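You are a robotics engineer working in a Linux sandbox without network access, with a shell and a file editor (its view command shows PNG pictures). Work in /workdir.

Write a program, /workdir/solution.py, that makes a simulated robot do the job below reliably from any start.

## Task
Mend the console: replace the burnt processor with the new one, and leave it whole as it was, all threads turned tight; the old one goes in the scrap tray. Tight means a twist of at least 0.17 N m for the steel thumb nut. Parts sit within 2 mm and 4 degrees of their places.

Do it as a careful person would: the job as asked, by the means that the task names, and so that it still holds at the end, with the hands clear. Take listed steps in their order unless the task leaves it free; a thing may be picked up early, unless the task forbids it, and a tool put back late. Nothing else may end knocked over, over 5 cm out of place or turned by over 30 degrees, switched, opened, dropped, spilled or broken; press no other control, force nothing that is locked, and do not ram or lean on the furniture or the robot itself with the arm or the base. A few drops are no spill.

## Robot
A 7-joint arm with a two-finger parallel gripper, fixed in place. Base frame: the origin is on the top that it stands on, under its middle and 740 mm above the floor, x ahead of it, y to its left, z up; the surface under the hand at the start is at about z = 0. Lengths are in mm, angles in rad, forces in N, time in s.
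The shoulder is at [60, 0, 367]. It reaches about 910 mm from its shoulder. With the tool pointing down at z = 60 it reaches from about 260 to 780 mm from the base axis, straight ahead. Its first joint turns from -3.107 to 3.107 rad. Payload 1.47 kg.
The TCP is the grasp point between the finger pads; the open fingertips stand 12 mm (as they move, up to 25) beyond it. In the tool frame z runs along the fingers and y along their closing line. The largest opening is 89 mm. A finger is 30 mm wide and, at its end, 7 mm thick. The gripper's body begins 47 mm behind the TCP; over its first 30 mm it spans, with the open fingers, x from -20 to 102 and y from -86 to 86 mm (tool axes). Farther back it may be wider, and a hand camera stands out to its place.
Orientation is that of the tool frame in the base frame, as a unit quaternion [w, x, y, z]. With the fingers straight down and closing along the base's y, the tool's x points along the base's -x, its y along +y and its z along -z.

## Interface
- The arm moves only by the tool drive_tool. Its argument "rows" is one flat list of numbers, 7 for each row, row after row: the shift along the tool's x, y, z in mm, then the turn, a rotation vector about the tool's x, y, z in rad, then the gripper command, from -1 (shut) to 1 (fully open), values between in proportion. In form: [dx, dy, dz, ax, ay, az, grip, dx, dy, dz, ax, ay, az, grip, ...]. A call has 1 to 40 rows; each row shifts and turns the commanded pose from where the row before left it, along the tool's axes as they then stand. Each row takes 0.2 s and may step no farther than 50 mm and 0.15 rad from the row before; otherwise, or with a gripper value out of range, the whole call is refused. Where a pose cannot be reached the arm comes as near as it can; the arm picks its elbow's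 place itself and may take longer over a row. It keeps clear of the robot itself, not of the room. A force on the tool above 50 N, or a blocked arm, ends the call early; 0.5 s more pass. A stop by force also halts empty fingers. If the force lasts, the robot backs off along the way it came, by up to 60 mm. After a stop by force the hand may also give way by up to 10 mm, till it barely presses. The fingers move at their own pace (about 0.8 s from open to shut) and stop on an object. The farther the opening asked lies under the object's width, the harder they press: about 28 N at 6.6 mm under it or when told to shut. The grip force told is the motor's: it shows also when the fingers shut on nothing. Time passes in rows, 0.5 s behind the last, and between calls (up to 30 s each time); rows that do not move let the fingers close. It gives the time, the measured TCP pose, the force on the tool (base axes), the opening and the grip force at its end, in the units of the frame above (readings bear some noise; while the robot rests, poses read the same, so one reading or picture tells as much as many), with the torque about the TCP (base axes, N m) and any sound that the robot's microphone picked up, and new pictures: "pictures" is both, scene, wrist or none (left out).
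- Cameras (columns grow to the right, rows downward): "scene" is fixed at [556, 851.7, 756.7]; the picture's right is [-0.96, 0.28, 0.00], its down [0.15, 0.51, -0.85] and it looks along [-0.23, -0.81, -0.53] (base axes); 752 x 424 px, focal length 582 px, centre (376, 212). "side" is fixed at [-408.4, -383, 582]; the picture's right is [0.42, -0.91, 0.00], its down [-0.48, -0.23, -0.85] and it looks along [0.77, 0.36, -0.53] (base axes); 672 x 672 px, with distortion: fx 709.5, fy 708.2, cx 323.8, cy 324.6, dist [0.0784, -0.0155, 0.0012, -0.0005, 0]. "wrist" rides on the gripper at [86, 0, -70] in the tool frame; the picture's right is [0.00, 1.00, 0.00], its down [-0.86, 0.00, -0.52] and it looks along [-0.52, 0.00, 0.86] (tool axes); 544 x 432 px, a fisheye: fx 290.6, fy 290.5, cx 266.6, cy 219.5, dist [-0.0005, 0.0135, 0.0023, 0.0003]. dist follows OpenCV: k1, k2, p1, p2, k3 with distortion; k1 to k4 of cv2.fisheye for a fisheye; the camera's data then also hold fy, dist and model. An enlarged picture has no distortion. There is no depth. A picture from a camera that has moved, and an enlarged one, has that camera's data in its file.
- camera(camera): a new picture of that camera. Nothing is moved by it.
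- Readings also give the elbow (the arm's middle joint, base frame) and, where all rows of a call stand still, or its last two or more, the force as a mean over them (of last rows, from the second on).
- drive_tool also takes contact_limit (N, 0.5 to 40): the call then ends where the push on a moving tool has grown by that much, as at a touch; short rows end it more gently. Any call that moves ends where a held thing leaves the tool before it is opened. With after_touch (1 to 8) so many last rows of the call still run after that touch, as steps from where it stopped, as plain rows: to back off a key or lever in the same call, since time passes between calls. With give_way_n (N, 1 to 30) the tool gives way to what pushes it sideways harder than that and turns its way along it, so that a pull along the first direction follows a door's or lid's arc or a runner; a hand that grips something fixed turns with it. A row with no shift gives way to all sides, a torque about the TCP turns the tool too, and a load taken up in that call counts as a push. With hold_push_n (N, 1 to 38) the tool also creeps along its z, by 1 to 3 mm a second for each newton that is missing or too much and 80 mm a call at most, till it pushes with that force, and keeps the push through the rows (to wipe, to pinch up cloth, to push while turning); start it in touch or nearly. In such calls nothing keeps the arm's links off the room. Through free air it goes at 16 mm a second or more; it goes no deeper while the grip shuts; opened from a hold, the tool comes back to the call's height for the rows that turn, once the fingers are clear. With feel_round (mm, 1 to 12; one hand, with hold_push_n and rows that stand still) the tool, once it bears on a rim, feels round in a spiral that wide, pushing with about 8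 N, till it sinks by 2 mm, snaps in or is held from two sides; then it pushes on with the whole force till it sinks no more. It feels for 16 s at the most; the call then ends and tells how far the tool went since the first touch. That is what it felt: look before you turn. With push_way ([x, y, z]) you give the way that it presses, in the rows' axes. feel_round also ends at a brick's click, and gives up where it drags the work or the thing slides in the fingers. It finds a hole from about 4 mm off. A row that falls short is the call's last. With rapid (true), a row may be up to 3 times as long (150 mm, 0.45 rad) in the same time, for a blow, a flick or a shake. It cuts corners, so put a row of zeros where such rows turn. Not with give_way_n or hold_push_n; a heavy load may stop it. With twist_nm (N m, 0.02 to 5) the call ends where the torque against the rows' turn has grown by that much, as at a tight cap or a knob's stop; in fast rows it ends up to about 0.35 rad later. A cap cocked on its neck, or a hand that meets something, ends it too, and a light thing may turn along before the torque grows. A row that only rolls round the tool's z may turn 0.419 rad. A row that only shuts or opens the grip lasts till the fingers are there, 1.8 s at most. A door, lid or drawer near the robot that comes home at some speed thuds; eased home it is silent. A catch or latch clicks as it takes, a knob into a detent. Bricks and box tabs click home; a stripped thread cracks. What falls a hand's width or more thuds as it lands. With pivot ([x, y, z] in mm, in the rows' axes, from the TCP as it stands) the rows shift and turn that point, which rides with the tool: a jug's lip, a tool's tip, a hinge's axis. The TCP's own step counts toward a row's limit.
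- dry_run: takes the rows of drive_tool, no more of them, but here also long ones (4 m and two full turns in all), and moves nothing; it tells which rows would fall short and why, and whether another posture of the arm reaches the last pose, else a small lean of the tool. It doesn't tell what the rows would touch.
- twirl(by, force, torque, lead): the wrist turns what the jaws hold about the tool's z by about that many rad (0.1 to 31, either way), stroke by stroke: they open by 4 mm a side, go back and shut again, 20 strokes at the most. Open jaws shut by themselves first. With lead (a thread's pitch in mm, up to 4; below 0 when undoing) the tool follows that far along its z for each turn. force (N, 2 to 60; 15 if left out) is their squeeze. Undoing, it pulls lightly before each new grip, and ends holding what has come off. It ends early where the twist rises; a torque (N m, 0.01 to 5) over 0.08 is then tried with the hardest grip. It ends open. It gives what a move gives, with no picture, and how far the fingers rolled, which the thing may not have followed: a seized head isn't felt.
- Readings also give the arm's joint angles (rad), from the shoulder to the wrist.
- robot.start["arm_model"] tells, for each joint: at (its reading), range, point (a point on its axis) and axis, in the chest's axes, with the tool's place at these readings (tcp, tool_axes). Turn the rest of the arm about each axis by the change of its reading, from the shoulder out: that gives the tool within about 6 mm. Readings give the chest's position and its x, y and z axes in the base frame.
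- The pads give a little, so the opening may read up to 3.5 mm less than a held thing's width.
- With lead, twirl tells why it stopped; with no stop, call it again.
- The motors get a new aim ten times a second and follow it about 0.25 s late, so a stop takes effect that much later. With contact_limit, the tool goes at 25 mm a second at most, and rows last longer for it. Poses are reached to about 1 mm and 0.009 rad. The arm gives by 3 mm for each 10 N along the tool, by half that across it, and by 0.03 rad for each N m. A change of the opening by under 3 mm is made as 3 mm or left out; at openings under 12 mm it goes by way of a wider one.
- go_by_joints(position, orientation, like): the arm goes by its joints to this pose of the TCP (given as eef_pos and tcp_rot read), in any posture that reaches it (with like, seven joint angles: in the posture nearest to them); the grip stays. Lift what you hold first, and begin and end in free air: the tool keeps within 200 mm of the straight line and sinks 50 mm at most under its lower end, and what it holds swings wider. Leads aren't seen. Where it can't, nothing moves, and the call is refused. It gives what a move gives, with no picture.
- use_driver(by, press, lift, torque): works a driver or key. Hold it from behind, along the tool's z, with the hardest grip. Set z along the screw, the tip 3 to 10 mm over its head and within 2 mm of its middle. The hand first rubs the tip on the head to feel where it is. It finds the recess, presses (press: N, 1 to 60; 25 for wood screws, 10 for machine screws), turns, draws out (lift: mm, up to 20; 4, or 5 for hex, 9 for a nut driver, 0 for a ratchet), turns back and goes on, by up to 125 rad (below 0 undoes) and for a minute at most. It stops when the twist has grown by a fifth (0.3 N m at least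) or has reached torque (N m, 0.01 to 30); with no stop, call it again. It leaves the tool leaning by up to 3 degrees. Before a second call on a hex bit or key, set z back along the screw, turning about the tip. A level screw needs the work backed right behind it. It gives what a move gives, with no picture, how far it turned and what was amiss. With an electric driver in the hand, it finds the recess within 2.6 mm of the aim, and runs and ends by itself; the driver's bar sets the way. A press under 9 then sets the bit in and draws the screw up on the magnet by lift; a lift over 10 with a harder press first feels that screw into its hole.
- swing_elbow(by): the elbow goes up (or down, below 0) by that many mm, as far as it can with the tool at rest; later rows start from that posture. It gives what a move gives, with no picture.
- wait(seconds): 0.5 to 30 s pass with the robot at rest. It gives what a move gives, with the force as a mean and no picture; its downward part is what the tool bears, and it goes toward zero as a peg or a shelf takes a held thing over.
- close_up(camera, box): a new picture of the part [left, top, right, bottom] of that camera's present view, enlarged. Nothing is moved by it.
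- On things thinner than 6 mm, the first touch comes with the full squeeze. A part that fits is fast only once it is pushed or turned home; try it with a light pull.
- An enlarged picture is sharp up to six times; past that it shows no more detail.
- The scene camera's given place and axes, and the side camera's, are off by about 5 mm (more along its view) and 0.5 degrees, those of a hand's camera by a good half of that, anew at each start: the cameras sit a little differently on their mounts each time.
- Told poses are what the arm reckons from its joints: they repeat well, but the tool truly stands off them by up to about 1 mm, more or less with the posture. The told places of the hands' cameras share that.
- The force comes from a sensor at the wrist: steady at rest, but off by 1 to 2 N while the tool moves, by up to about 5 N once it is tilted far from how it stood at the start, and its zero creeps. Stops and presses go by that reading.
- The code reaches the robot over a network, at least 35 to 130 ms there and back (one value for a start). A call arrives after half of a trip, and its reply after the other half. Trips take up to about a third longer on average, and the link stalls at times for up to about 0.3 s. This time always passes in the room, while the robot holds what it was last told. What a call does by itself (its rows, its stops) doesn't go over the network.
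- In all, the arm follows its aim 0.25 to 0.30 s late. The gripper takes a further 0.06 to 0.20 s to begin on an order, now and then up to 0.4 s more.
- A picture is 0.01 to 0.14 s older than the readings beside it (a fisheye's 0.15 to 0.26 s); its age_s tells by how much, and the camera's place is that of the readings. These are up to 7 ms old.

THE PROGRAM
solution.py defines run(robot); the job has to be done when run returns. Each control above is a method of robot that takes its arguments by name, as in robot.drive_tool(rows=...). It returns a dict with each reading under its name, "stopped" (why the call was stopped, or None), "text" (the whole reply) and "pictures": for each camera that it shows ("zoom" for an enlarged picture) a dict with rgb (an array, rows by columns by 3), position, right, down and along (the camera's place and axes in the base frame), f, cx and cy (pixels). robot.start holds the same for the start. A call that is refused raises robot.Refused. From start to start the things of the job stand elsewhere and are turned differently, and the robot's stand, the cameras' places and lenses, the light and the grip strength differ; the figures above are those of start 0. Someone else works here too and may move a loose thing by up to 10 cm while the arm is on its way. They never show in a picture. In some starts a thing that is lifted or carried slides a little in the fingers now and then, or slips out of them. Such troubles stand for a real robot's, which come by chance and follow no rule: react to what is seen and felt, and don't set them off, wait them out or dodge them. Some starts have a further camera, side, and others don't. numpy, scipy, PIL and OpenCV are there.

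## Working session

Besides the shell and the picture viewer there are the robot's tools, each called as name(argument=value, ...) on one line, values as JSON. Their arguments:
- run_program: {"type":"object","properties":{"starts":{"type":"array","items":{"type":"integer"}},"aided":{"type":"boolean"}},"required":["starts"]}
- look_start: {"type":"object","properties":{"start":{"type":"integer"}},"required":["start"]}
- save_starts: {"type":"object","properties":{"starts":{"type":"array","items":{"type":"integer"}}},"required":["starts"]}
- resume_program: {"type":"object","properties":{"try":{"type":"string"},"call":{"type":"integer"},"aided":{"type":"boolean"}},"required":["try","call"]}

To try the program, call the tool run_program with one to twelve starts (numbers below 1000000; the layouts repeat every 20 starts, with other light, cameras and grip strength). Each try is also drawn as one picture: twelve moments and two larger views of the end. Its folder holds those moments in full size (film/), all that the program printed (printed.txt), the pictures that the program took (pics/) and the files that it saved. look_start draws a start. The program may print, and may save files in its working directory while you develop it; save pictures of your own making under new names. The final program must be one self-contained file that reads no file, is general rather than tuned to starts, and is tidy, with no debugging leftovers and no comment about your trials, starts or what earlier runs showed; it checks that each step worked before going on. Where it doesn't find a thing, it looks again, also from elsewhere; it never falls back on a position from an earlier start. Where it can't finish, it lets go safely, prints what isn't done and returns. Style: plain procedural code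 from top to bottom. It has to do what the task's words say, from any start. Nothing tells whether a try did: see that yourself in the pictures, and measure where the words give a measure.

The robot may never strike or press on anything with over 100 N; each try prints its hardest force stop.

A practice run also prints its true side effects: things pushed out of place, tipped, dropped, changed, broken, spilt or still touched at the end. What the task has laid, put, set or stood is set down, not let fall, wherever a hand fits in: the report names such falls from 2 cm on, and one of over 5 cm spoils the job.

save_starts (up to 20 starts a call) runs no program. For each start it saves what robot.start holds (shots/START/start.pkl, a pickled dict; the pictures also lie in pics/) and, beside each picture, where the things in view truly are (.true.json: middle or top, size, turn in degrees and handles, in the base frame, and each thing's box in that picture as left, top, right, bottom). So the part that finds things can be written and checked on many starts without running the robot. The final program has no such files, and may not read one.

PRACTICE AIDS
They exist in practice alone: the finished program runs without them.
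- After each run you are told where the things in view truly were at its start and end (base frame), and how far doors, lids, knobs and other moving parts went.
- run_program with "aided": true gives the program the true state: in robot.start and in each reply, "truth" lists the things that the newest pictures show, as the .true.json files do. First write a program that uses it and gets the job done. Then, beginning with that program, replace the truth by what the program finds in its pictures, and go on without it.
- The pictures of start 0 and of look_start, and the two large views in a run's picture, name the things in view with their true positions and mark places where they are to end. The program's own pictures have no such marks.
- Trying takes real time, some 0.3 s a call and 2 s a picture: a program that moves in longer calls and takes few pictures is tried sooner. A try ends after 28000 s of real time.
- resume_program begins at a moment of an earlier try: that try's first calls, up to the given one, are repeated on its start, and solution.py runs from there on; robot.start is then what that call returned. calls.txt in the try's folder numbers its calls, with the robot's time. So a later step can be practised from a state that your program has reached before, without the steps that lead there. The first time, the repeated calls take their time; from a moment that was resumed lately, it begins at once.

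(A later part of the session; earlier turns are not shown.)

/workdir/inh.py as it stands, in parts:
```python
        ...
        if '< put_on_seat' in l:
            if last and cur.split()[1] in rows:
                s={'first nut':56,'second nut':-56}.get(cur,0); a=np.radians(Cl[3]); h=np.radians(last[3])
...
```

```bash
cd /workdir && cat src/b_camera.py src/c_edges.py src/d_shapes.py
```

```text
# ---------------------------------------------------------------- poses and cameras

def wrap(angle, period=2 * np.pi):
    return (angle + period / 2) % period - period / 2


def pose(xyz, yaw=0.0):
    """A level pose as a 4 x 4 matrix."""
    T = np.eye(4)
    T[:3, :3] = Rotation.from_rotvec([0, 0, yaw]).as_matrix()
    T[:3, 3] = xyz
    return T


def raised(T, by):
    return pose([0, 0, by]) @ T


def motion(shift=(0, 0, 0), turn=(0, 0, 0)):
    T = np.eye(4)
    T[:3, :3] = Rotation.from_rotvec(turn).as_matrix()
    T[:3, 3] = shift
    return T


def yaw_of(T):
    return np.arctan2(T[1, 0], T[0, 0])


def tilt_of(T):
    return np.arccos(np.clip(T[2, 2], -1, 1))


def distance(A, B):
    """How far apart two poses lie, seen from above."""
    return np.linalg.norm(A[:2, 3] - B[:2, 3])


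def apply(T, points):
    return np.asarray(points, float) @ T[:3, :3].T + T[:3, 3]


def make_view(picture, on_hand):
    """A picture with its told camera pose, balanced so that its greyish parts are a middle grey.

    An enlarged picture may show too little grey, so it takes its colour cast from the last whole one.
    """
    rgb = picture["rgb"].astype(np.float32)
    enlarged = on_hand and picture.get("model") != "fisheye"
    few, grey = rgb[::4, ::4].reshape(-1, 3), 140 * (STATE["cast"] if enlarged else np.ones(3))
    for likeness in (0.75,) if enlarged else (0.55, 0.75):
        greyish = few[((few / grey).min(1) > likeness * (few / grey).max(1)) & (few.max(1) > 70)]
        grey = np.median(greyish, 0) if len(greyish) > 0.03 * len(few) else grey
    if on_hand and not enlarged:
        STATE["cast"] = grey / grey.mean()
    rgb *= 140 / (grey.mean() * STATE["cast"] if on_hand else grey)
    T = np.eye(4)
    axes = np.column_stack([picture["right"], picture["down"], picture["along"]])
    T[:3, :3] = Rotation.from_matrix(axes).as_matrix()
    T[:3, 3] = picture["position"]
    return dict(picture, rgb=rgb, told=T, on_hand=on_hand, hand=[])


def camera_pose(view):
    return view["told"] @ STATE["mount_error"] if view["on_hand"] else view["told"]


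def project(view, points):
    """Pixels of points of the base frame; points behind the camera land far outside."""
    local = apply(np.linalg.inv(camera_pose(view)), points)
    depth = np.maximum(local[..., 2], 1e-3)
    x, y = local[..., 0] / depth, local[..., 1] / depth
    r2 = x * x + y * y
    k = view.get("dist")
    if view.get("model") == "fisheye":
        r = np.sqrt(r2) + 1e-9
        t = np.arctan(r)
        scale = t * (1 + k[0] * t ** 2 + k[1] * t ** 4 + k[2] * t ** 6 + k[3] * t ** 8) / r
        x, y = x * scale, y * scale
    elif k is not None:
        r2 = np.minimum(r2, 1.5)
        scale = 1 + k[0] * r2 + k[1] * r2 ** 2 + k[4] * r2 ** 3
        x, y = (x * scale + 2 * k[2] * x * y + k[3] * (r2 + 2 * x * x),
                y * scale + k[2] * (r2 + 2 * y * y) + 2 * k[3] * x * y)
    pixels = np.stack([view["f"] * x + view["cx"], view.get("fy", view["f"]) * y + view["cy"]], -1)
    pixels[local[..., 2] < 1] = -1e4
    return np.clip(pixels, -1e4, 1e4)


def grid_points(frame, half, step, z):
    """Points of a grid at the height z of a frame: columns along its x, rows along its y."""
    x, y = np.meshgrid(np.arange(-half[0], half[0] + step / 2, step), np.arange(-half[1], half[1] + step / 2, step))
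    return apply(frame, np.stack([x, y, np.full(x.shape, z)], -1))


def sample(image, pixels):
    pixels = pixels.astype(np.float32)
    return cv2.remap(image, pixels[..., 0], pixels[..., 1], cv2.INTER_LINEAR, borderMode=cv2.BORDER_REPLICATE)


def inside(view, pixels):
    height, width = view["rgb"].shape[:2]
    return (pixels[..., 0] > 2) & (pixels[..., 0] < width - 3) & (pixels[..., 1] > 2) & (pixels[..., 1] < height - 3)


def behind(view, points, bodies):
    """Which points the camera sees only through a box of the bodies, each a pair of boxes and their pose."""
    covered = np.zeros(len(points), bool)
    for boxes, T in bodies:
        back = np.linalg.inv(T)
        start = apply(back, points)[:, None]
        ray = apply(back, camera_pose(view)[:3, 3]) - start + 1e-9
        ray /= np.linalg.norm(ray, axis=2, keepdims=True)
        a, b = (boxes[:, 0::2] - start) / ray, (boxes[:, 1::2] - start) / ray
        covered |= (np.maximum(a, b).min(2) > np.maximum(np.minimum(a, b).max(2), 0) + 0.6).any(1)
    return covered


def top_view(view, frame, half, step, z):
    """The picture as seen from straight above on the level z, and where the hand leaves it clear."""
    points = grid_points(frame, half, step, z)
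    pixels = project(view, points)
    few = cv2.resize(points, (100, 100))
    hidden = behind(view, few.reshape(-1, 3), view["hand"]).reshape(100, 100).astype(np.float32)
    return sample(view["rgb"], pixels), inside(view, pixels) & (cv2.resize(hidden, points.shape[1::-1]) < 0.1)


def has_colour(rgb, colour):
    hue, spread, least, most = COLOURS[colour]
    hsv = cv2.cvtColor(cv2.GaussianBlur(rgb, (0, 0), 0.8) / 255, cv2.COLOR_RGB2HSV)
    return (np.abs(wrap(hsv[..., 0] - hue, 360)) <= spread) & (hsv[..., 1] >= least) & (hsv[..., 1] <= most)
# ---------------------------------------------------------------- matching shapes to pictures

def line(start, end, z, contrast=0, wall=0, gap=2.5):
    """Points along a level edge, the inside to its left: x, y, z, outward normal, contrast and wall rule.

    contrast is 1 where the inside is the brighter side, -1 where it is the darker one, else 0.
    wall is 1 for an edge that counts only while its wall faces the camera, -1 only while it doesn't, else 0.
    """
    start, way = np.array(start, float), np.subtract(end, start)
    length = np.hypot(*way)
    count = max(1, int(length / gap))
    xy = start + np.outer((np.arange(count) + 1) / (count + 1), way)
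    return np.hstack([xy, np.tile([z, way[1] / length, -way[0] / length, contrast, wall], (count, 1))])


def outline(corners, z, contrast=0, wall=0, gap=2.5):
    return np.vstack([line(a, b, z, contrast, wall, gap) for a, b in zip(corners, [*corners[1:], corners[0]])])


def silhouette(corners, bottom, top, contrast=0, gap=2.5):
    return np.vstack([outline(corners, top, contrast, -1, gap), outline(corners, bottom, contrast, 1, gap)])


def rectangle(x, y, half_x, half_y):
    return [(x + half_x, y - half_y), (x + half_x, y + half_y), (x - half_x, y + half_y), (x - half_x, y - half_y)]


def ring(x, y, radius, z, contrast=0, wall=0, count=16, first=0.5):
    angle = (np.arange(count) + first) * 2 * np.pi / count
    c, s, one = np.cos(angle), np.sin(angle), np.ones(count)
    return np.column_stack([x + radius * c, y + radius * s, z * one, c, s, contrast * one, wall * one])


def edges_in_sight(view, shape, T, covers=()):
    """The indices of the shape's edge points that the view shows when the shape stands at T."""
    edges = shape["edges"]
    eye = apply(np.linalg.inv(T), camera_pose(view)[:3, 3])
    facing = np.sum((eye[:2] - edges[:, :2]) * edges[:, 3:5], 1)
    points = apply(T, edges[:, :3])
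    seen = (edges[:, 6] * facing >= 0) & inside(view, project(view, points))
    return np.flatnonzero(seen & ~behind(view, points, [(shape["boxes"], T), *view["hand"], *covers]))


def gradients(rgb, blur):
    soft = cv2.GaussianBlur(rgb, (0, 0), blur)
    return cv2.Sobel(soft, -1, 1, 0) / 8, cv2.Sobel(soft, -1, 0, 1) / 8


def match_edges(view, shape, T, reach, covers=()):
    """Looks across each edge point in sight, up to reach mm, for the picture's edge."""
    if "slopes" not in view:
        view["slopes"] = gradients(view["rgb"], 0.8)
    index = edges_in_sight(view, shape, T, covers)
    edges = shape["edges"][index]
    normal = np.column_stack([edges[:, 3:5], np.zeros(len(edges))])
    at = project(view, apply(T, edges[:, :3]))
    along = project(view, apply(T, edges[:, :3] + 0.1 * np.cross([0, 0, 1], normal))) - at
    along /= np.linalg.norm(along, axis=1, keepdims=True) + 1e-12
    across = along[:, ::-1] * [1, -1]
    outward = np.sum((project(view, apply(T, edges[:, :3] + 0.1 * normal)) - at) * across, 1) / 0.1
    across *= np.sign(outward)[:, None]
    match = dict(view=view, index=index, across=across, pixel=at, found=np.zeros(len(index), bool),
                 per_mm=np.abs(outward) + 1e-6)
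    if len(index) == 0:
        return match
    span = np.maximum(reach * match["per_mm"], 1.5)[:, None]
    steps = np.arange(-np.ceil(span.max()) - 1, np.ceil(span.max()) + 1.1, 0.5)
    pixels = at[:, None] + steps[None, :, None] * across[:, None]
    gx, gy = (sum(sample(g, pixels + k * along[:, None]) for k in (-1, 0, 1)) / 3 for g in view["slopes"])
    rise = gx * across[:, None, :1] + gy * across[:, None, 1:]
    slant = gx * along[:, None, :1] + gy * along[:, None, 1:]
    strength = np.linalg.norm(rise, axis=2)
    left, middle, right = strength[:, :-2], strength[:, 1:-1], strength[:, 2:]
    fits = (strength > 1.7 * np.linalg.norm(slant, axis=2)) & (rise.sum(2) * edges[:, 5:6] <= 0)
    peak = (middle >= left) & (middle > right) & (middle > WEAKEST_EDGE) & fits[:, 1:-1] & (np.abs(steps[1:-1]) <= span)
    merit = peak * middle / (middle + 12) * np.exp(-(steps[1:-1] / span) ** 2)
    row, best = np.arange(len(index)), merit.argmax(1)
    a, b, c = left[row, best], middle[row, best], right[row, best]
    offset = steps[best + 1] + 0.25 * (c - a) / np.maximum(2 * b - a - c, 1e-6)
    match["found"] = merit[row, best] > 0
    match["pixel"] = at + (offset * match["found"])[:, None] * across
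    return match


def edge_gaps(match, shape, T):
    """How many pixels each found edge lies off the shape at T."""
    found = match["found"]
    at = project(match["view"], apply(T, shape["edges"][match["index"][found], :3]))
    return np.sum((at - match["pixel"][found]) * match["across"][found], 1)


def robust_fit(gaps, x, spread, tolerance):
    """Gauss-Newton on gaps(x), with outliers weighed down and x held near 0 by its spread."""
    x, spread = np.array(x, float), np.array(spread, float)
    for _ in range(4):
        r = gaps(x)
        if len(r) == 0:
            break
        slopes = np.stack([(gaps(x + step) - r) / 1e-3 for step in 1e-3 * np.diag(spread)], 1)
        scale = max(tolerance, np.median(np.abs(r)))
        weight = 1 / (1 + (r / (2 * scale)) ** 2) ** 2 / (3 * scale) ** 2
        x -= spread * np.linalg.solve(slopes.T @ (slopes * weight[:, None]) + np.eye(len(x)),
                                      slopes.T @ (weight * r) + x / spread)
    return x


def agreement(view, shape, T, covers=()):
    """The share of the shape's edges in sight that the picture confirms; 0 if too few are in sight."""
    match = match_edges(view, shape, T, 0.7, covers)
    close = np.abs(edge_gaps(match, shape, T)) < np.maximum(0.5 * match["per_mm"][match["found"]], 0.9)
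    return close.sum() / max(len(match["index"]), 0.25 * len(shape["edges"]))


def fit_pose(view, shape, guess, spread, covers=(), reaches=(4, 2.5, 1.5, 0.8)):
    """The shape's pose near the guess, free by the spread along and about its own axes, and its agreement.

    Blur and bevels make a thing look a little larger or smaller, so its size is left slightly free as well.
    """
    def sized(x):
        return guess @ motion(x[:3], x[3:6]) @ np.diag([1 + x[6], 1 + x[6], 1, 1])

    x = np.zeros(7)
    for reach in reaches:
        match = match_edges(view, shape, sized(x), reach, covers)
        x = robust_fit(lambda x: edge_gaps(match, shape, sized(x)), x, (*spread, 0.15 / shape["radius"]), 0.3)
    return guess @ motion(x[:3], x[3:6]), agreement(view, shape, sized(x), covers)


def edge_field(view, frame, half, step, z):
    """The picture's edges as seen from above on the level z: two planes for their line, two for their brighter side."""
    rgb, seen = top_view(view, frame, half, step / 2, z)
    gx, gy = (g[::2, ::2] * 2 / step for g in gradients(rgb, 1.3))
    energy = np.sum(gx * gx + gy * gy, 2) + 25
    planes = [np.sum(gx * gx - gy * gy, 2) / energy, np.sum(2 * gx * gy, 2) / energy,
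              gx.sum(2) / np.sqrt(3 * energy), gy.sum(2) / np.sqrt(3 * energy)]
    return [(plane * seen[::2, ::2]).astype(np.float32) for plane in planes]


def shifted_sum(planes, offsets, weights, margin):
    """For each cell inside the margin, the weighted sum of the planes at these offsets from it."""
    size = len(planes[0]) - 2 * margin
    total = np.zeros((size, size), np.float32)
    for (col, row), shares in zip(np.round(offsets).astype(int) + margin, weights):
        for plane, share in zip(planes, shares):
            if share:
                cv2.scaleAdd(plane[row:row + size, col:col + size], float(share), total, total)
    return total


def scan(view, shape, frame, reach, yaws, count=4):
    """The likeliest poses of the shape in the frame's plane, within reach and turned from it by one of the yaws."""
    step = 1.0 if reach <= 60 else 2.0 if reach <= 350 else 4.0
    edges = shape["edges"][shape["edges"][:, 6] <= 0]
    edges = edges[np.random.default_rng(0).permutation(len(edges))[:110]]
    level = np.round(edges[:, 2] / 3)
    groups = [edges[level == k] for k in np.unique(level) if np.mean(level == k) > 0.08]
    margin = int(shape["radius"] / step + 2)
    reach = step * np.ceil(reach / step)
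    half = (reach + margin * step,) * 2
    fields = [edge_field(view, frame, half, step, group[:, 2].mean()) for group in groups]
    hues, leeway = [], np.ones((2 * int(0.08 * shape["radius"] / step) + 1,) * 2, np.uint8)
    for colour, spots in shape["colours"]:
        rgb, seen = top_view(view, frame, half, step, spots[:, 2].mean())
        hues.append(cv2.dilate((has_colour(rgb, colour) & seen).astype(np.float32), leeway))
    scores = []
    for yaw in yaws:
        turn, score = pose([0, 0, 0], yaw)[:2, :2].T, 0
        for group, field in zip(groups, fields):
            (nx, ny), contrast = (group[:, 3:5] @ turn).T, group[:, 5]
            weights = np.column_stack([nx * nx - ny * ny, 2 * nx * ny, -contrast * nx, -contrast * ny])
            weights /= (1 + 0.5 * np.abs(contrast[:, None])) * sum(map(len, groups))
            score += shifted_sum(field, group[:, :2] @ turn / step, weights, margin)
        for (_, spots), hue in zip(shape["colours"], hues):
            share = shifted_sum([hue], spots[:, :2] @ turn / step, np.full((len(spots), 1), 1 / len(spots)), margin)
            score *= 0.2 + 0.8 * share
        scores.append(score)
    best, turned = np.max(scores, 0), np.argmax(scores, 0)
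    poses = []
    for _ in range(count):
        _, top, _, (col, row) = cv2.minMaxLoc(best)
        if top < 0.05:
            break
        poses.append(frame @ pose([col * step - reach, row * step - reach, 0], yaws[turned[row, col]]))
        cv2.circle(best, (col, row), 4, 0, -1)
    return poses
# ---------------------------------------------------------------- the shapes of things
# A shape's origin is under its middle. Its boxes (x, y and z ranges) hide what is behind them, and its bulk (points)
# is what the hand has to keep clear of.

def tip_length(opening):
    """How far the fingertips stand beyond the TCP; they swing on links of 55 mm."""
    return np.sqrt(55 ** 2 - (opening / 2 - 8.9) ** 2) - 30.0


def hand_boxes(opening):
    """Boxes round the fingers and the gripper's body, in the tool frame."""
    y, z = opening / 2, tip_length(opening)
    right = np.array([[-16, 16, y - 0.5, y + 9, z - 7, z], [-16, 16, y - 0.5, y + 13, z - 40, z - 7],
                      [-17, 17, y - 0.5, y + 24, z - 60, z - 38], [-18, 18, y - 3, 90, -60, z - 54]])
    left = right[:, [0, 1, 3, 2, 4, 5]] * [1, 1, -1, -1, 1, 1]
    return np.vstack([right, left, [[-40, 36, -70, 70, -120, -56]]])


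def make_shape(edges, boxes, colours, period, keyed=False):
    """colours are pairs of a colour and spots that have it; period is the least turn that leaves its outline alike."""
    edges = np.vstack(edges)
    return dict(edges=edges, bulk=edges[:, :3], boxes=np.array(boxes, float), period=period, keyed=keyed, levels=(0,),
                radius=np.hypot(edges[:, 0], edges[:, 1]).max(),
                colours=[(colour, np.array(spots, float)) for colour, spots in colours])


def console_shape():
    """The origin is midway between the studs, x runs along them, and the socket's key is at +x, +y."""
    edges = [outline(rectangle(0, -14, 111.8, 74.85), 24.3, -1, gap=6),
             outline(rectangle(0, -14, 109.9, 72.95), 16.4, 1, gap=6),
             outline(rectangle(54.9, -67.25, 44.8, 14.85), 29, 1, gap=3),
             outline(rectangle(-55, -73.9, 36, 1.1), 28.3, 1, gap=5),
             outline([(31.05, 31.05), (14.9, 31.05), (31.05, 14.9)], 16.4, 1, gap=1.5)]
    boxes = [[-115, 115, 61, 64, 0, 24], [-115, 115, -92, -89, 0, 24], [112, 115, -92, 64, 0, 24],
             [-115, -112, -92, 64, 0, 24], [10, 100, -82, -52, 16, 29], [-96, -14, -79, -69, 16, 28]]
    for side in (1, -1):
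        edges += [silhouette(rectangle(side * 87.9, y, 10.35, 3), 16.4, 18.9, -1) for y in range(-20, 37, 14)]
        edges += [ring(side * 102.9, y, 2.45, 17.35, 1, -1, 10) for y in (52, -79.9)]
        edges += [outline(ring(side * STUD_X, 0, 6, 0, count=12, first=0)[::2, :2], 28.6, 1, gap=1.5),
                  ring(side * STUD_X, 0, 1.3, STUD_TOP, count=8)]
        boxes.append([side * STUD_X - 2.6, side * STUD_X + 2.6, -2.6, 2.6, 16, STUD_TOP - 1])
    board = [(x, y, 16.4) for x in (-95, -70, -45, 45, 70, 95) for y in (-44, -28, 48)]
    bulk = np.vstack([*edges, outline(rectangle(0, -14, 115, 78), 24, gap=5)])[:, :3]
    return dict(make_shape(edges, boxes, [("green", board)], 2 * np.pi), bulk=bulk)


def fan_shape():
    half = [(40, -9), (66, -9), (66, 9), (40, 9), (25, 25), (-25, 25)]
    corners = half + [(-x, -y) for x, y in half]
    edges = [outline(corners, 15, wall=-1, gap=2), ring(0, 0, 22.75, 15, -1, count=32)]
    edges += [line(corners[i], corners[i + 1], 11.9, wall=1, gap=2) for i in (0, 1, 2, 6, 7, 8)]
    edges += [ring(x, 0, 3, 15, count=12) for x in (STUD_X, -STUD_X)]
    edges += [ring(0, 0, r + 0.8 * side, 14.9, side, count=12) for r in (6.95, 12.45, 17.9) for side in (1, -1)]
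    boxes = [[-66, 66, -9, 9, 12, 14.5], [-25, 25, -25, 25, 0, 14.5], [-33, 33, -17, 17, 12, 14.5]]
    quarter = ((30, 5), (28, 13), (21, 20), (38, 4), (46, 4))
    blue = [(i * x, k * y, 15) for x, y in quarter for i in (1, -1) for k in (1, -1)]
    return make_shape(edges, boxes, [("blue", blue)], np.pi)


def sink_shape():
    edges, boxes = [], [[-26, 26, -26, 26, 0, 25.2]]
    for side in (1, -1):
        ear = side * np.array([(26, -8), (64, -8), (64, 8), (26, 8)])
        edges += [ring(side * STUD_X, 0, 6.45, 37, count=24), ring(side * STUD_X, 0, 3.45, 37, -1)]
        edges += [line(ear[i], ear[i + 1], 3.6) for i in range(3)]
        edges += [line((x + 0.7 * side, -26 * side), (x + 0.7 * side, 26 * side), 25.55, 1, gap=10)
                  for x in np.linspace(-25.5, 25.5, 13)]
        boxes += [[side * STUD_X - 6, side * STUD_X + 6, -6, 6, 0, 36.5], [*sorted(ear[:2, 0]), -7.5, 7.5, 0, 3]]
    return make_shape(edges, boxes, [], np.pi)


def nut_shape(upturned):
    """The knurled rim is over the hub, or under it where the nut lies upside down."""
    low, high = (0, 8.6) if upturned else (4.25, 13)
    edges = [ring(0, 0, 12.17, high, count=48), ring(0, 0, 12.17, low, wall=1, count=48),
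             ring(0, 0, 2.72, 13, -1, count=20), *[ring(0, 0, 6.4, 13, wall=1, count=24)] * upturned]
    boxes = [[-8.5, 8.5, -8.5, 8.5, 0, high], [-11.5, 11.5, -3.5, 3.5, low, high], [-3.5, 3.5, -11.5, 11.5, low, high]]
    return dict(make_shape(edges, boxes, [("grey", ring(0, 0, 7.5, 13)[:, :3])], 0), upturned=upturned)


def processor_shape(body_colour):
    """The cut corner with its gold mark is at +x, +y."""
    corners = [(21.95, -21.95), (21.95, 16), (16, 21.95), (-21.95, 21.95), (-21.95, -21.95)]
    edges = [silhouette(corners, 3.9, 7.8, gap=2),
             outline(rectangle(0, 0, 12.8, 12.8), 9, gap=2),
             outline([(20.5, 8.9), (20.5, 17.3), (17.3, 20.5), (8.9, 20.5)], 8.1, gap=1.2)]
    body = ring(0, 0, 18.5, 8, count=4, first=0)[:, :3]
    return make_shape(edges, [[-21, 21, -21, 21, 4, 7.5]], [(body_colour, body)], np.pi / 2, keyed=True)


def tray_shape():
    edges = [silhouette(rectangle(0, 0, 45.2, 45.2), 0, 21.5, gap=4),
             outline(rectangle(0, 0, 42.2, 42.2), 21.5, -1, gap=4)]
    red = outline(rectangle(0, 0, 36, 36), 15, gap=15)[:, :3]
    return make_shape(edges, [[-45, 45, -45, 45, 0, 3]], [("red", red)], np.pi / 2)


def stand_shape():
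    """The raised plate that the arm stands on, in the base frame."""
    return make_shape([outline(rectangle(6, 47, 142, 175), 100, gap=8)], [[-136, 148, -128, 222, 70, 100]], [], 0)


def whole_shape(console, fan):
    """The console with the fan on it, as it shows from afar."""
    lift = np.array([0, 0, 55, 0, 0, 0, 0])
    edges = [console["edges"][np.abs(console["edges"][:, :2]).max(1) > 60], fan["edges"][:150] + lift]
    colours = console["colours"] + [(colour, spots + lift[:3]) for colour, spots in fan["colours"]]
    covers = [[-26, 26, -26, 26, 16, 69], *[[x - 10, x + 10, -10, 10, 74, STUD_TOP] for x in (STUD_X, -STUD_X)]]
    return make_shape(edges, [*console["boxes"], *covers], colours, 2 * np.pi)


# seat: the place in the console
# grips: the TCP's x and height in a grasp, and the width there, the usual one first; slack: how much higher one holds
# entry: how far over the seat the part first meets its studs or socket; half: the room that it needs on the bench
# levels: the heights at which it may rest (bench, tray floor, foam pad)
UPRIGHT_NUT, UPTURNED_NUT = nut_shape(False), nut_shape(True)
NUT = dict(UPRIGHT_NUT, grips=[(0, 26.2, NUT_WIDTH)], slack=5.5, entry=13.0, half=(22, 32))
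PROCESSOR = dict(seat=pose([0, 0, 20]), grips=[(0, 24.2, 44)], slack=4.5, entry=4.0, half=(36, 42))
THINGS = {"console": console_shape(),
          "tray": tray_shape(),
          "stand": stand_shape(),
          "first nut": dict(NUT, seat=pose([STUD_X, 0, 70])),
          "second nut": dict(NUT, seat=pose([-STUD_X, 0, 70])),
          "fan": dict(fan_shape(), seat=pose([0, 0, 55]), grips=[(0, 24.8, 50), (57, 27.5, 18), (-57, 27.5, 18)],
                      slack=7.0, entry=16.0, half=(70, 46)),
          "heat sink": dict(sink_shape(), seat=pose([0, 0, 29]), grips=[(0, 24, 52), (56, 31, 13), (-56, 31, 13)],
                            slack=12.0, entry=54.0, half=(70, 46)),
          "burnt processor": dict(processor_shape("brown"), levels=(0, 4), **PROCESSOR),
          "new processor": dict(processor_shape("purple"), levels=(0, 10), **PROCESSOR)}
NUTS = ("first nut", "second nut")
WHOLE_CONSOLE = whole_shape(THINGS["console"], THINGS["fan"])
```

```bash
cd /workdir && sed -i 's/cur.split()\[1\]/cur.split()[-1]/g' inh.py && python3 inh.py; cat src/*.py | wc -l
```

```text
nut 160 std prior,first,aim,true [0.4  0.5  0.5  0.45] mean [-0.08 -0.11 -0.09  0.22]
 true ~ prior,first,1 [0.24 0.62 0.31] res 0.25  true-first 0.3  true-prior 0.37
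   019_start66 2 [ 1.000e-01 -7.000e-01 -7.000e-01 -2.000e-01  2.730e+01  1.018e+02
  6.611e+02]
   020_start66 2 [ 1.000e-01 -6.000e-01 -6.000e-01  2.000e-01  2.700e+01  1.074e+02
  6.589e+02]
   020_start77 2 [ -0.7  -0.9  -0.8  -0.   26.  100.1 458.1]
   023_start145 2 [7.000e-01 3.000e-01 3.000e-01 5.000e-01 2.590e+01 1.003e+02 3.799e+02]
   024_start155 2 [-1.000e+00 -6.000e-01 -5.000e-01 -4.000e-01  2.680e+01  1.014e+02
  4.872e+02]
   035_start1013 2 [  0.6  -0.8  -0.8  -0.7  26.4  98.  253.2]
   036_start182 6 [ 1.000e-01 -1.800e+00 -1.600e+00  1.000e-01  2.570e+01  1.027e+02
  3.591e+02]
   036_start186 4 [-4.000e-01 -5.000e-01 -5.000e-01  1.000e-01  2.650e+01  1.008e+02
  5.545e+02]
   036_start189 2 [-1.000e-01 -4.000e-01 -3.000e-01  1.000e-01  2.670e+01  1.009e+02
  5.246e+02]
processor 83 std prior,first,aim,true [0.39 0.53 0.52 0.56] mean [-0.13 -0.22 -0.14 -0.04]
 true ~ prior,first,1 [0.17 0.87 0.18] res 0.25  true-first 0.26  true-prior 0.46
   019_start66 2 [ -0.    0.7   0.9   1.2  25.4  48.2 465.4]
   020_start74 2 [-7.00e-01 -7.00e-01 -6.00e-01 -6.00e-01  2.13e+01  4.14e+01  7.08e+02]
   023_start149 2 [  0.6   0.9   1.    1.   24.7  45.  471.8]
   023_start150 4 [ 0.00e+00 -2.00e-01 -0.00e+00  1.00e-01  2.13e+01  4.13e+01  7.02e+02]
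   024_start154 2 [-0.00e+00 -3.00e-01 -2.00e-01 -2.00e-01  2.11e+01  4.12e+01  7.07e+02]
   027_start172 2 [-7.000e-01 -1.100e+00 -1.000e+00 -8.000e-01  2.100e+01  4.140e+01
  7.028e+02]
   035_start1081 2 [ 1.000e-01 -1.000e-01  1.000e-01  2.000e-01  2.040e+01  4.080e+01
  7.012e+02]
   035_start1081 5 [-8.000e-01  3.000e-01  2.000e-01 -1.000e-01  2.060e+01  4.180e+01
  5.716e+02]
   035_start1090 2 [-1.000e-01 -2.000e-01  0.000e+00 -1.000e-01  2.080e+01  4.060e+01
  7.014e+02]
   036_start182 2 [ 2.000e-01 -6.000e-01 -6.000e-01 -3.000e-01  2.070e+01  4.190e+01
  6.439e+02]
   036_start187 2 [-4.000e-01 -9.000e-01 -6.000e-01 -1.000e-01  2.070e+01  4.070e+01
  6.452e+02]
1511
```

```bash
cd /workdir && grep -n "put_on second nut" runs/036_start182/log.txt; awk '/> put_on second nut/,/< put_on second nut/' runs/036_start182/log.txt | cut -c1-230 | head -60
```

```text
339: 767 1118.9 > put_on second nut
437: 933 1291.3 < put_on second nut = None 
 767 1118.9 > put_on second nut
 767 1118.9 .> pick second nut
 770 1124.2 ....< sight second nut P(321.0,246.5,0.0 y89.9 t0.0) = P(320.7,247.0,0.0 y89.9 t0.0) q[0.81, 0.81, 0.82, 0.81]
 770 1124.2 ...< locate second nut = P(320.7,247.0,0.0 y89.9 t0.0) q[0.81, 0.81, 0.82, 0.81] T[323.0, 486.0, 76.0]y145.0t0 T[324.0, 249.0, 7.0]y136.0t0
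 778 1136.0 ...< line_up H(320.7,247.0,51.2 h60.6 l0.0) = None err [-0.16  0.26  0.2 ] [ 4. -2. -2.]
 779 1137.9 ..< reach_for second nut = P(320.7,247.0,0.0 y89.9 t0.0) H(320.7,246.9,25.5 h60.4 l0.3) j3 0.1
 782 1140.2 ...< measure_held [2 2 0.20] = True [-1.79  0.18 25.73] [   2.   -5. -515.] w24.1 q[0.83]
 783 1141.5 ...< lower -10.00 6 = True H(320.6,247.0,36.1 h60.4 l0.3) F[-0.3, 0.2, -0.2] [126.62 -60.23 0.00]
 784 1146.3 ...< lower -103.90 6 = True H(320.4,247.1,138.2 h60.4 l0.2) F[-0.2, 0.2, 0.0] [126.58 41.87 0.00]
 784 1146.3 ..< lift second nut P(320.7,247.0,0.0 y89.9 t0.0) = True 
 784 1146.3 .< pick second nut = True 
 784 1146.3 .> put_on_seat second nut
 787 1149.3 ..< sight console P(320.7,428.1,0.6 y90.6 t0.0) = P(319.9,428.5,1.3 y90.6 t0.2) q[0.85]
 789 1150.5 ..< measure_held  = True [-1.67 -0.1  25.8 ] [   1.   -6. -515.] w24.1 q[0.87]
 792 1153.3 ..< sight console P(319.9,428.5,1.3 y90.6 t0.0) = P(319.9,428.4,1.5 y90.6 t0.3) q[0.85]
 794 1154.5 ..< measure_held  = True [-1.69 -0.07 25.62] [   1.   -5. -515.] w24.1 q[0.88]
 796 1156.4 ..< line_up H(320.5,374.1,113.1 h90.6 l0.0) = None err [-0.25 -0.06 -0.6 ] [ 3. -3.  1.]
 797 1158.0 ...! drive_tool {'contact_limit': 4} [320.1, 376.0, 108.4] w24.1 F[-0.3, 0.0, 0.4] j[ 0.5 -0.3] stopped in row 5: the force on the tool changed by as much as was asked; the commanded pose now lies on the row's line, as
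 797 1158.0 ..< lower 18.40 4 = False H(320.3,375.3,108.4 h90.6 l0.2) F[-0.3, 0.0, 0.4] [1.31 11.30 0.00]
 799 1159.0 ..< measure_held  = True [-1.7  -0.2  25.07] [   1.   -5. -515.] w24.1 q[0.82]
 800 1160.4 ...! drive_tool {'contact_limit': 7} [320.3, 376.0, 108.4] w24.1 F[0.0, -0.2, 0.4] j[ 0.5 -0.3] stopped in row 3: the force on the tool changed by as much as was asked; the commanded pose now lies on the row's line, as
 800 1160.4 ..< lower 14.85 7 = False H(320.5,375.3,108.4 h90.6 l0.2) F[0.0, -0.2, 0.4] [1.30 11.85 0.00]
 802 1161.4 ..< measure_held  = True [-1.7  -0.21 25.07] [   0.   -5. -515.] w24.1 q[0.84]
 803 1162.9 ...! drive_tool {'contact_limit': 10} [320.3, 376.3, 108.3] w24.1 F[-0.1, 0.2, 0.2] j[ 0.5 -0.3] stopped in row 4: the force on the tool changed by as much as was asked; the commanded pose now lies on the row's line, a
 803 1162.9 ..< lower 14.85 10 = False H(320.5,375.6,108.3 h90.6 l0.2) F[-0.1, 0.2, 0.2] [1.60 11.75 0.00]
 805 1164.1 ..< measure_held  = True [-1.7  -0.13 25.07] [   1.   -5. -515.] w24.1 q[0.87]
 806 1166.2 ..< lower -31.70 6 = True H(320.1,375.1,140.0 h90.6 l0.1) F[-0.2, 0.1, 0.0] [1.10 43.45 0.01]
 809 1168.7 ..< sight console P(319.9,428.4,1.5 y90.6 t0.0) = P(320.1,428.5,1.6 y90.6 t0.2) q[0.87]
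 811 1169.9 ..< measure_held  = True [-1.69 -0.06 25.33] [   1.   -6. -515.] w24.1 q[0.88]
 814 1172.6 ..< sight console P(320.1,428.5,1.6 y90.6 t0.0) = P(320.0,428.4,1.6 y90.6 t0.3) q[0.86]
 816 1173.8 ..< measure_held  = True [-1.69  0.09 25.48] [   2.   -5. -515.] w24.1 q[0.87]
 822 1179.9 ..< line_up H(320.5,374.1,113.0 h90.6 l0.0) = None err [-0.13  0.    0.16] [ 1. -1.  1.]
 823 1181.4 ...! drive_tool {'contact_limit': 4} [320.4, 375.0, 108.0] w24.1 F[-0.4, -0.1, 0.9] j[ 0.5 -0.3] stopped in row 5: the force on the tool changed by as much as was asked; the commanded pose now lies on the row's line, a
 823 1181.4 ..< lower 19.16 4 = False H(320.6,374.3,108.0 h90.6 l0.1) F[-0.4, -0.1, 0.9] [0.31 10.96 0.00]
 825 1182.5 ..< measure_held  = True [-1.66 -0.18 25.63] [   1.   -6. -515.] w24.1 q[0.84]
 826 1183.8 ...! drive_tool {'contact_limit': 7} [320.2, 374.8, 107.8] w24.1 F[-0.5, 0.0, 0.5] j[ 0.5 -0.3] stopped in row 3: the force on the tool changed by as much as was asked; the commanded pose now lies on the row's line, as
 826 1183.8 ..< lower 13.71 7 = False H(320.4,374.1,107.8 h90.6 l0.1) F[-0.5, 0.0, 0.5] [0.28 10.61 0.00]
 828 1184.8 ..< measure_held  = True [-1.68 -0.11 25.59] [   1.   -6. -515.] w24.1 q[0.86]
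 829 1186.3 ...! drive_tool {'contact_limit': 10} [320.4, 374.7, 107.7] w24.1 F[-0.5, -0.1, 1.0] j[ 0.5 -0.3] stopped in row 4: the force on the tool changed by as much as was asked; the commanded pose now lies on the row's line, 
 829 1186.3 ..< lower 13.65 10 = False H(320.6,374.0,107.7 h90.6 l0.1) F[-0.5, -0.1, 1.0] [0.05 10.55 0.00]
 831 1187.3 ..< measure_held  = True [-1.66 -0.19 25.61] [   1.   -6. -515.] w24.1 q[0.82]
 832 1189.4 ..< lower -32.30 6 = True H(320.2,373.9,139.7 h90.6 l-0.2) F[0.1, 0.4, -0.1] [0.62 42.54 0.01]
 835 1191.9 ..< sight console P(320.0,428.4,1.6 y90.6 t0.0) = P(320.1,428.5,1.7 y90.6 t0.2) q[0.85]
 837 1193.1 ..< measure_held  = True [-1.68  0.19 25.05] [   2.   -6. -515.] w24.1 q[0.82]
 840 1195.8 ..< sight console P(320.1,428.5,1.7 y90.6 t0.0) = P(319.9,428.5,1.7 y90.6 t0.3) q[0.86]
 842 1197.0 ..< measure_held  = True [-1.67 -0.09 25.08] [   1.   -6. -515.] w24.1 q[0.81]
 851 1206.1 ..< line_up H(321.3,374.7,112.8 h90.6 l0.0) = None err [ 0.75 -0.2  -0.41] [-1.  1.  1.]
 852 1207.7 ...! drive_tool {'contact_limit': 4} [321.1, 376.3, 108.2] w24.1 F[-0.5, 0.5, 0.5] j[ 0.5 -0.3] stopped in row 5: the force on the tool changed by as much as was asked; the commanded pose now lies on the row's line, as
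 852 1207.7 ..< lower 18.59 4 = False H(321.3,375.6,108.2 h90.6 l-0.1) F[-0.5, 0.5, 0.5] [1.58 11.39 0.01]
 854 1208.7 ..< measure_held  = True [-1.65  0.14 25.47] [   2.   -6. -515.] w24.1 q[0.83]
 855 1210.0 ...! drive_tool {'contact_limit': 7} [320.9, 376.0, 108.2] w24.1 F[-0.3, 0.2, 0.6] j[ 0.5 -0.3] stopped in row 3: the force on the tool changed by as much as was asked; the commanded pose now lies on the row's line, as
 855 1210.0 ..< lower 14.00 7 = False H(321.1,375.3,108.2 h90.6 l-0.0) F[-0.3, 0.2, 0.6] [1.41 11.00 0.01]
 857 1211.0 ..< measure_held  = True [-1.67  0.17 25.32] [   2.   -6. -515.] w24.1 q[0.82]
 858 1212.6 ...! drive_tool {'contact_limit': 10} [321.2, 376.4, 108.2] w24.1 F[-0.2, 0.6, 0.5] j[ 0.5 -0.3] stopped in row 4: the force on the tool changed by as much as was asked; the commanded pose now lies on the row's line, a
 858 1212.6 ..< lower 14.15 10 = False H(321.4,375.7,108.2 h90.6 l-0.0) F[-0.2, 0.6, 0.5] [1.91 11.15 0.01]
 860 1213.6 ..< measure_held  = True [-1.64  0.26 25.4 ] [   3.   -6. -515.] w24.1 q[0.82]
 861 1215.8 ..< lower -31.80 6 = True H(320.7,374.4,139.6 h90.6 l-0.0) F[0.0, 0.2, 0.0] [0.58 42.47 0.01]
 864 1218.2 ..< sight console P(319.9,428.5,1.7 y90.6 t0.0) = P(320.0,428.4,1.6 y90.6 t0.2) q[0.87]
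 866 1219.4 ..< measure_held  = True [-1.64 -0.03 25.15] [   2.   -7. -515.] w24.1 q[0.86]
 869 1222.2 ..< sight console P(320.0,428.4,1.6 y90.6 t0.0) = P(320.0,428.5,1.7 y90.6 t0.3) q[0.87]
```

```bash
cd /workdir && ls runs/036_start182 runs/021_start100 | head -40; cat runs/021_start100/printed.txt | head; for r in runs/036_* runs/035_*; do echo -n "$r: "; for n in "fan" "heat sink"; do grep "< locate $n" $r/log.txt | sed -n '1p;$p' | grep -o "T\[.*" | grep -o "y[-0-9.]*" | tr '\n' ' '; echo -n " | "; done; echo; done
```

```text
runs/021_start100:
calls.txt
film
film.png
pics
printed.txt
solution.py

runs/036_start182:
bench.png
calls.txt
end.pkl
film
film.png
log.txt
pics
printed.txt
solution.py
state.pkl
The console is mended, and the burnt processor is in the scrap tray.
runs/036_start180: y-134.0 y-135.0  | y-134.0 y-135.0  | 
runs/036_start181: y-180.0 y180.0  | y-180.0 y-180.0  | 
runs/036_start182: y-90.0 y-90.0  | y-90.0 y-90.0  | 
runs/036_start183: y-135.0 y-135.0  | y-135.0 y-135.0  | 
runs/036_start184: y-135.0 y-135.0  | y-135.0 y-135.0  | 
runs/036_start185: y-135.0 y-135.0  | y-135.0 y-135.0  | 
runs/036_start186: y-135.0 y-135.0  | y-135.0 y-135.0  | 
runs/036_start187: y-90.0 y-90.0  | y-90.0 y-90.0  | 
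runs/036_start188: y-135.0 y-135.0  | y-135.0 y-135.0  | 
runs/036_start189: y-135.0 y-135.0  | y-135.0 y-135.0  | 
runs/036_start198: y-90.0 y-90.0  | y-90.0 y-90.0  | 
runs/036_start199: y-135.0 y-135.0  | y-135.0 y-135.0  | 
runs/035_start1013: y-135.0 y-135.0  | y-135.0 y-135.0  | 
runs/035_start1016: y-135.0 y-135.0  | y-135.0 y-135.0  | 
runs/035_start1061: y-180.0 y-180.0  | y-180.0 y-180.0  | 
runs/035_start1072: y-180.0 y-180.0  | y-179.0 y-180.0  | 
runs/035_start1073: y-135.0 y-135.0  | y-135.0 y-135.0  | 
runs/035_start1075: y-135.0 y-135.0  | y-135.0 y-135.0  | 
runs/035_start1081: y-180.0 y-180.0  | y-180.0 y-180.0  | 
runs/035_start1086: y-134.0 y-135.0  | y-134.0 y-135.0  | 
runs/035_start1087: y-90.0 y-90.0  | y-90.0 y-90.0  | 
runs/035_start1090: y-180.0 y-180.0  | y-180.0 y-180.0  | 
runs/035_start155: y-135.0 y-135.0  | y-135.0 y-135.0  | 
runs/035_start160: y-135.0 y-135.0  | y-135.0 y-135.0  | 
```

```bash
cd /workdir && cat > flips.py <<'E'
import glob,re,sys
for f in sorted(glob.glob('/workdir/runs/*/log.txt')):
    r=f.split('/')[-2]
    if r[:3] < (sys.argv[1] if len(sys.argv)>1 else '019'): continue
    t=open(f).read(); out=[]
    for n in ('fan','heat sink'):
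        y=[float(m) for m in re.findall(r'< locate '+n+r' .*T\[[^\]]*\]y([-\d.]+)',t)]
        if y and abs((y[-1]-y[0]+180)%360-180)>4 and '< put_on '+n in t: out.append((n,y[0],y[-1]))
    if out: print(r,out)
E
python3 flips.py; ls -d runs/*/ | wc -l
```

```text
218
```

```bash
cd /workdir && cat x_t.py; echo ------; cat x_end.py; echo -----; grep -h "X " runs/017_*/log.txt | cut -c1-200 | head -40; awk '/> tighten second nut/,0' runs/036_start180/log.txt | cut -c1-260 | head -50
```

```text
def _rows(robot, by, count, **o):
    r = note(robot.drive_tool(rows=[0, 0, 0, 0, 0, by / count, grip_command()] * count, **o))
    STATE["aim"] = STATE["tool"] if r["stopped"] else STATE["aim"] @ motion(turn=[0, 0, by])
    _log(f"ROLL {by} {o} j7 {STATE['joints'][6]:.2f} h {np.degrees(heading_of(STATE['tool'])):.1f} T{r['ft_torque']} F{r['ft_force']} w{r['grip_width']} g{r['grasp_force']} stop {bool(r['stopped'])}")
    return r
def survey(robot):
    name = "second nut"
    reach_for(robot, name, 2)
    roll(robot, 1.4 - STATE["joints"][6]); set_fingers(robot, 0); _rows(robot, 0.0, 2)
    for k in range(5): _rows(robot, -0.06, 1)
    _rows(robot, -2.4, 6); set_fingers(robot, 33.5)
    turn_nut(robot, 0.3)
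    for k in range(4):
        roll(robot, -1.4 - STATE["joints"][6]); set_fingers(robot, 0); _rows(robot, 0.0, 2)
        r = _rows(robot, 2.8, 40, twist_nm=0.25); _rows(robot, 0.0, 2)
        set_fingers(robot, 33.5)
        if r["stopped"]: break
    locate(robot, name); reach_for(robot, name, 2)
    roll(robot, -1.4 - STATE["joints"][6]); set_fingers(robot, 0); _rows(robot, 0.0, 2)
    for k in range(14): _rows(robot, 0.1, 2)
    set_fingers(robot, 33.5); locate(robot, name)
    raise Stuck("short")
------

_gr, _forced = grasps, set()
def grasps(name, T, blocked=()):
    out = _gr(name, T, blocked)
    if _D.get("force") and name in ("fan", "heat sink") and name not in STATE["seated"] and name not in _forced and len(blocked) < 2:
        out = [o for o in out if o[1] < 30] + out
    return out
_lf = lift
def lift(robot, name, T):
    if STATE["grip"] < 20: _forced.add(name); _log(f"END GRIP {name} w{STATE['width']}")
    return _lf(robot, name, T)
_wrap("untwist_arm", False, lambda r, *a: f"j{np.round(STATE['joints'],1).tolist()}" )
_gre = get_ready
def get_ready(robot):
    _D["force"] = abs(robot.start["eef_pos"][2] - 313.1) > 3
    _gre(robot)
-----
 834 1245.4 > tighten second nut
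 837 1248.4 ...< sight console P(318.5,-136.7,0.1 y46.1 t0.0) = P(318.4,-136.8,0.1 y46.1 t0.0) q[0.93]
 839 1249.6 ...< sight_on_seat second nut = P(279.6,-177.2,70.1 y46.1 t0.0) q[0.9, 0.9, 0.28] T[356.0, -95.0, 76.0]y131.0t0 T[279.0, -177.0, 76.0]y130.0t0
 839 1249.6 ..< locate second nut = P(279.6,-177.2,70.1 y46.1 t0.0) q[0.9, 0.9, 0.28] T[356.0, -95.0, 76.0]y131.0t0 T[279.0, -177.0, 76.0]y130.0t0
 850 1261.7 ..< line_up H(279.6,-177.2,123.3 h46.1 l0.0) = None err [-0.25 -0.68  0.23] [-1. -3.  0.]
 851 1263.7 .< reach_for second nut 2 = P(279.6,-177.2,70.1 y46.1 t0.0) H(280.2,-177.2,98.7 h46.2 l0.1) j3 -0.8
 854 1273.0 ..! drive_tool {} [279.3, -177.1, 98.3] w24.0 F[0.2, -0.1, 0.7] j[-0.7  0.1] stopped in row 22: the torque grew by the amount asked; the commanded pose is now the measured one
 855 1274.2 .< twist_tight  = True 
 858 1278.8 ..< sight console P(318.4,-136.8,0.1 y46.1 t0.0) = P(318.4,-136.8,0.2 y46.1 t0.0) q[0.92]
 860 1280.0 ..< sight_on_seat second nut = P(279.6,-177.2,70.3 y46.1 t0.0) q[0.9, 0.9, 0.22] T[356.0, -95.0, 76.0]y131.0t0 T[279.0, -177.0, 76.0]y63.0t0
 860 1280.0 .< locate second nut = P(279.6,-177.2,70.3 y46.1 t0.0) q[0.9, 0.9, 0.22] T[356.0, -95.0, 76.0]y131.0t0 T[279.0, -177.0, 76.0]y63.0t0
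 860 1280.0 < tighten second nut = None 
 860 1280.0 > tighten first nut
 862 1287.2 ...! go_by_joints {} [340.3, -226.4, 379.8] w38.5 F[-0.2, 0.6, 0.5] j[-0.  0.] 
 865 1292.7 ...< sight console P(318.4,-136.8,0.2 y46.1 t0.0) = P(318.0,-136.3,-0.1 y46.1 t0.1) q[0.89]
 867 1293.9 ...< sight_on_seat first nut = P(356.8,-95.9,69.9 y46.1 t0.0) q[0.91, 0.91, 0.14] T[356.0, -95.0, 76.0]y131.0t0 T[279.0, -177.0, 76.0]y63.0t0
 867 1293.9 ..< locate first nut = P(356.8,-95.9,69.9 y46.1 t0.0) q[0.91, 0.91, 0.14] T[356.0, -95.0, 76.0]y131.0t0 T[279.0, -177.0, 76.0]y63.0t0
 873 1300.7 ..< line_up H(356.8,-95.9,123.1 h46.1 l0.0) = None err [-0.09 -0.32  0.59] [-0. -0.  1.]
 874 1302.7 .< reach_for first nut 2 = P(356.8,-95.9,69.9 y46.1 t0.0) H(357.5,-96.2,97.6 h46.2 l-0.0) j3 -0.1
 877 1309.6 ..! drive_tool {} [355.9, -95.4, 96.9] w24.0 F[-0.3, 1.2, 0.4] j[-0.1 -0.5] stopped in row 14: the torque grew by the amount asked; the commanded pose is now the measured one
 878 1310.6 .< twist_tight  = True 
 881 1313.8 ..< sight console P(318.0,-136.3,-0.1 y46.1 t0.0) = P(318.2,-136.6,0.1 y46.1 t0.1) q[0.9]
 883 1315.0 ..< sight_on_seat first nut = P(357.0,-96.2,70.0 y46.1 t0.0) q[0.97, 0.97, 0.17] T[356.0, -95.0, 76.0]y86.0t0 T[279.0, -177.0, 76.0]y63.0t0
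 883 1315.0 .< locate first nut = P(357.0,-96.2,70.0 y46.1 t0.0) q[0.97, 0.97, 0.17] T[356.0, -95.0, 76.0]y86.0t0 T[279.0, -177.0, 76.0]y63.0t0
 883 1315.0 < tighten first nut = None 
 883 1315.0 > tighten second nut
 886 1318.8 ...< sight console P(318.2,-136.6,0.1 y46.1 t0.0) = P(318.4,-136.9,0.2 y46.1 t0.0) q[0.92]
 888 1320.0 ...< sight_on_seat second nut = P(279.6,-177.3,70.1 y46.1 t0.0) q[0.88, 0.87, 0.26] T[356.0, -95.0, 76.0]y86.0t0 T[279.0, -177.0, 76.0]y63.0t0
 888 1320.0 ..< locate second nut = P(279.6,-177.3,70.1 y46.1 t0.0) q[0.88, 0.87, 0.26] T[356.0, -95.0, 76.0]y86.0t0 T[279.0, -177.0, 76.0]y63.0t0
 899 1332.3 ..< line_up H(279.6,-177.3,123.3 h46.1 l0.0) = None err [-0.38  0.16  0.33] [ 4. -0. -1.]
 900 1334.3 .< reach_for second nut 2 = P(279.6,-177.3,70.1 y46.1 t0.0) H(279.4,-177.5,98.1 h46.1 l0.2) j3 -0.5
 903 1337.3 ..! drive_tool {} [278.3, -177.2, 98.5] w24.8 F[-1.1, 1.6, 0.9] j[-0.5 -1.3] stopped in row 3: the torque grew by the amount asked; the commanded pose is now the measured one
 904 1338.3 .< twist_tight  = True 
 907 1340.8 ..< sight console P(318.4,-136.9,0.2 y46.1 t0.0) = P(318.4,-136.8,0.2 y46.1 t0.0) q[0.93]
 909 1342.1 ..< sight_on_seat second nut = P(279.6,-177.2,70.1 y46.1 t0.0) q[0.89, 0.91, 0.39] T[356.0, -95.0, 76.0]y86.0t0 T[278.0, -176.0, 76.0]y63.0t0
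 909 1342.1 .< locate second nut = P(279.6,-177.2,70.1 y46.1 t0.0) q[0.89, 0.91, 0.39] T[356.0, -95.0, 76.0]y86.0t0 T[278.0, -176.0, 76.0]y63.0t0
 909 1342.1 < tighten second nut = None 
 909 1342.1 > scrap burnt processor
 912 1346.5 ..< sight tray P(137.9,-309.6,-0.0 y46.9 t0.0) = P(138.0,-309.7,-0.0 y46.9 t0.0) q[1.0, 1.0, 1.0]
 912 1346.5 .< locate tray = P(138.0,-309.7,-0.0 y46.9 t0.0) q[1.0, 1.0, 1.0] T[137.0, -309.0, 4.0]y47.0tNone T[137.0, -309.0, 11.0]y-133.0t0
 915 1353.2 ..< sight burnt processor P(138.6,-310.5,4.0 y-43.6 t0.0) = P(138.7,-310.4,4.0 y-43.6 t0.0) q[0.92, 0.92, 0.92, 0.92]
 915 1353.2 .< locate burnt processor = P(138.7,-310.4,4.0 y-43.6 t0.0) q[0.92, 0.92, 0.92, 0.92] T[138.0, -310.0, 9.0]y137.0t0
 915 1353.2 < scrap burnt processor = None 
 915 1353.2 > withdraw 
 916 1355.5 < withdraw  = None 
```

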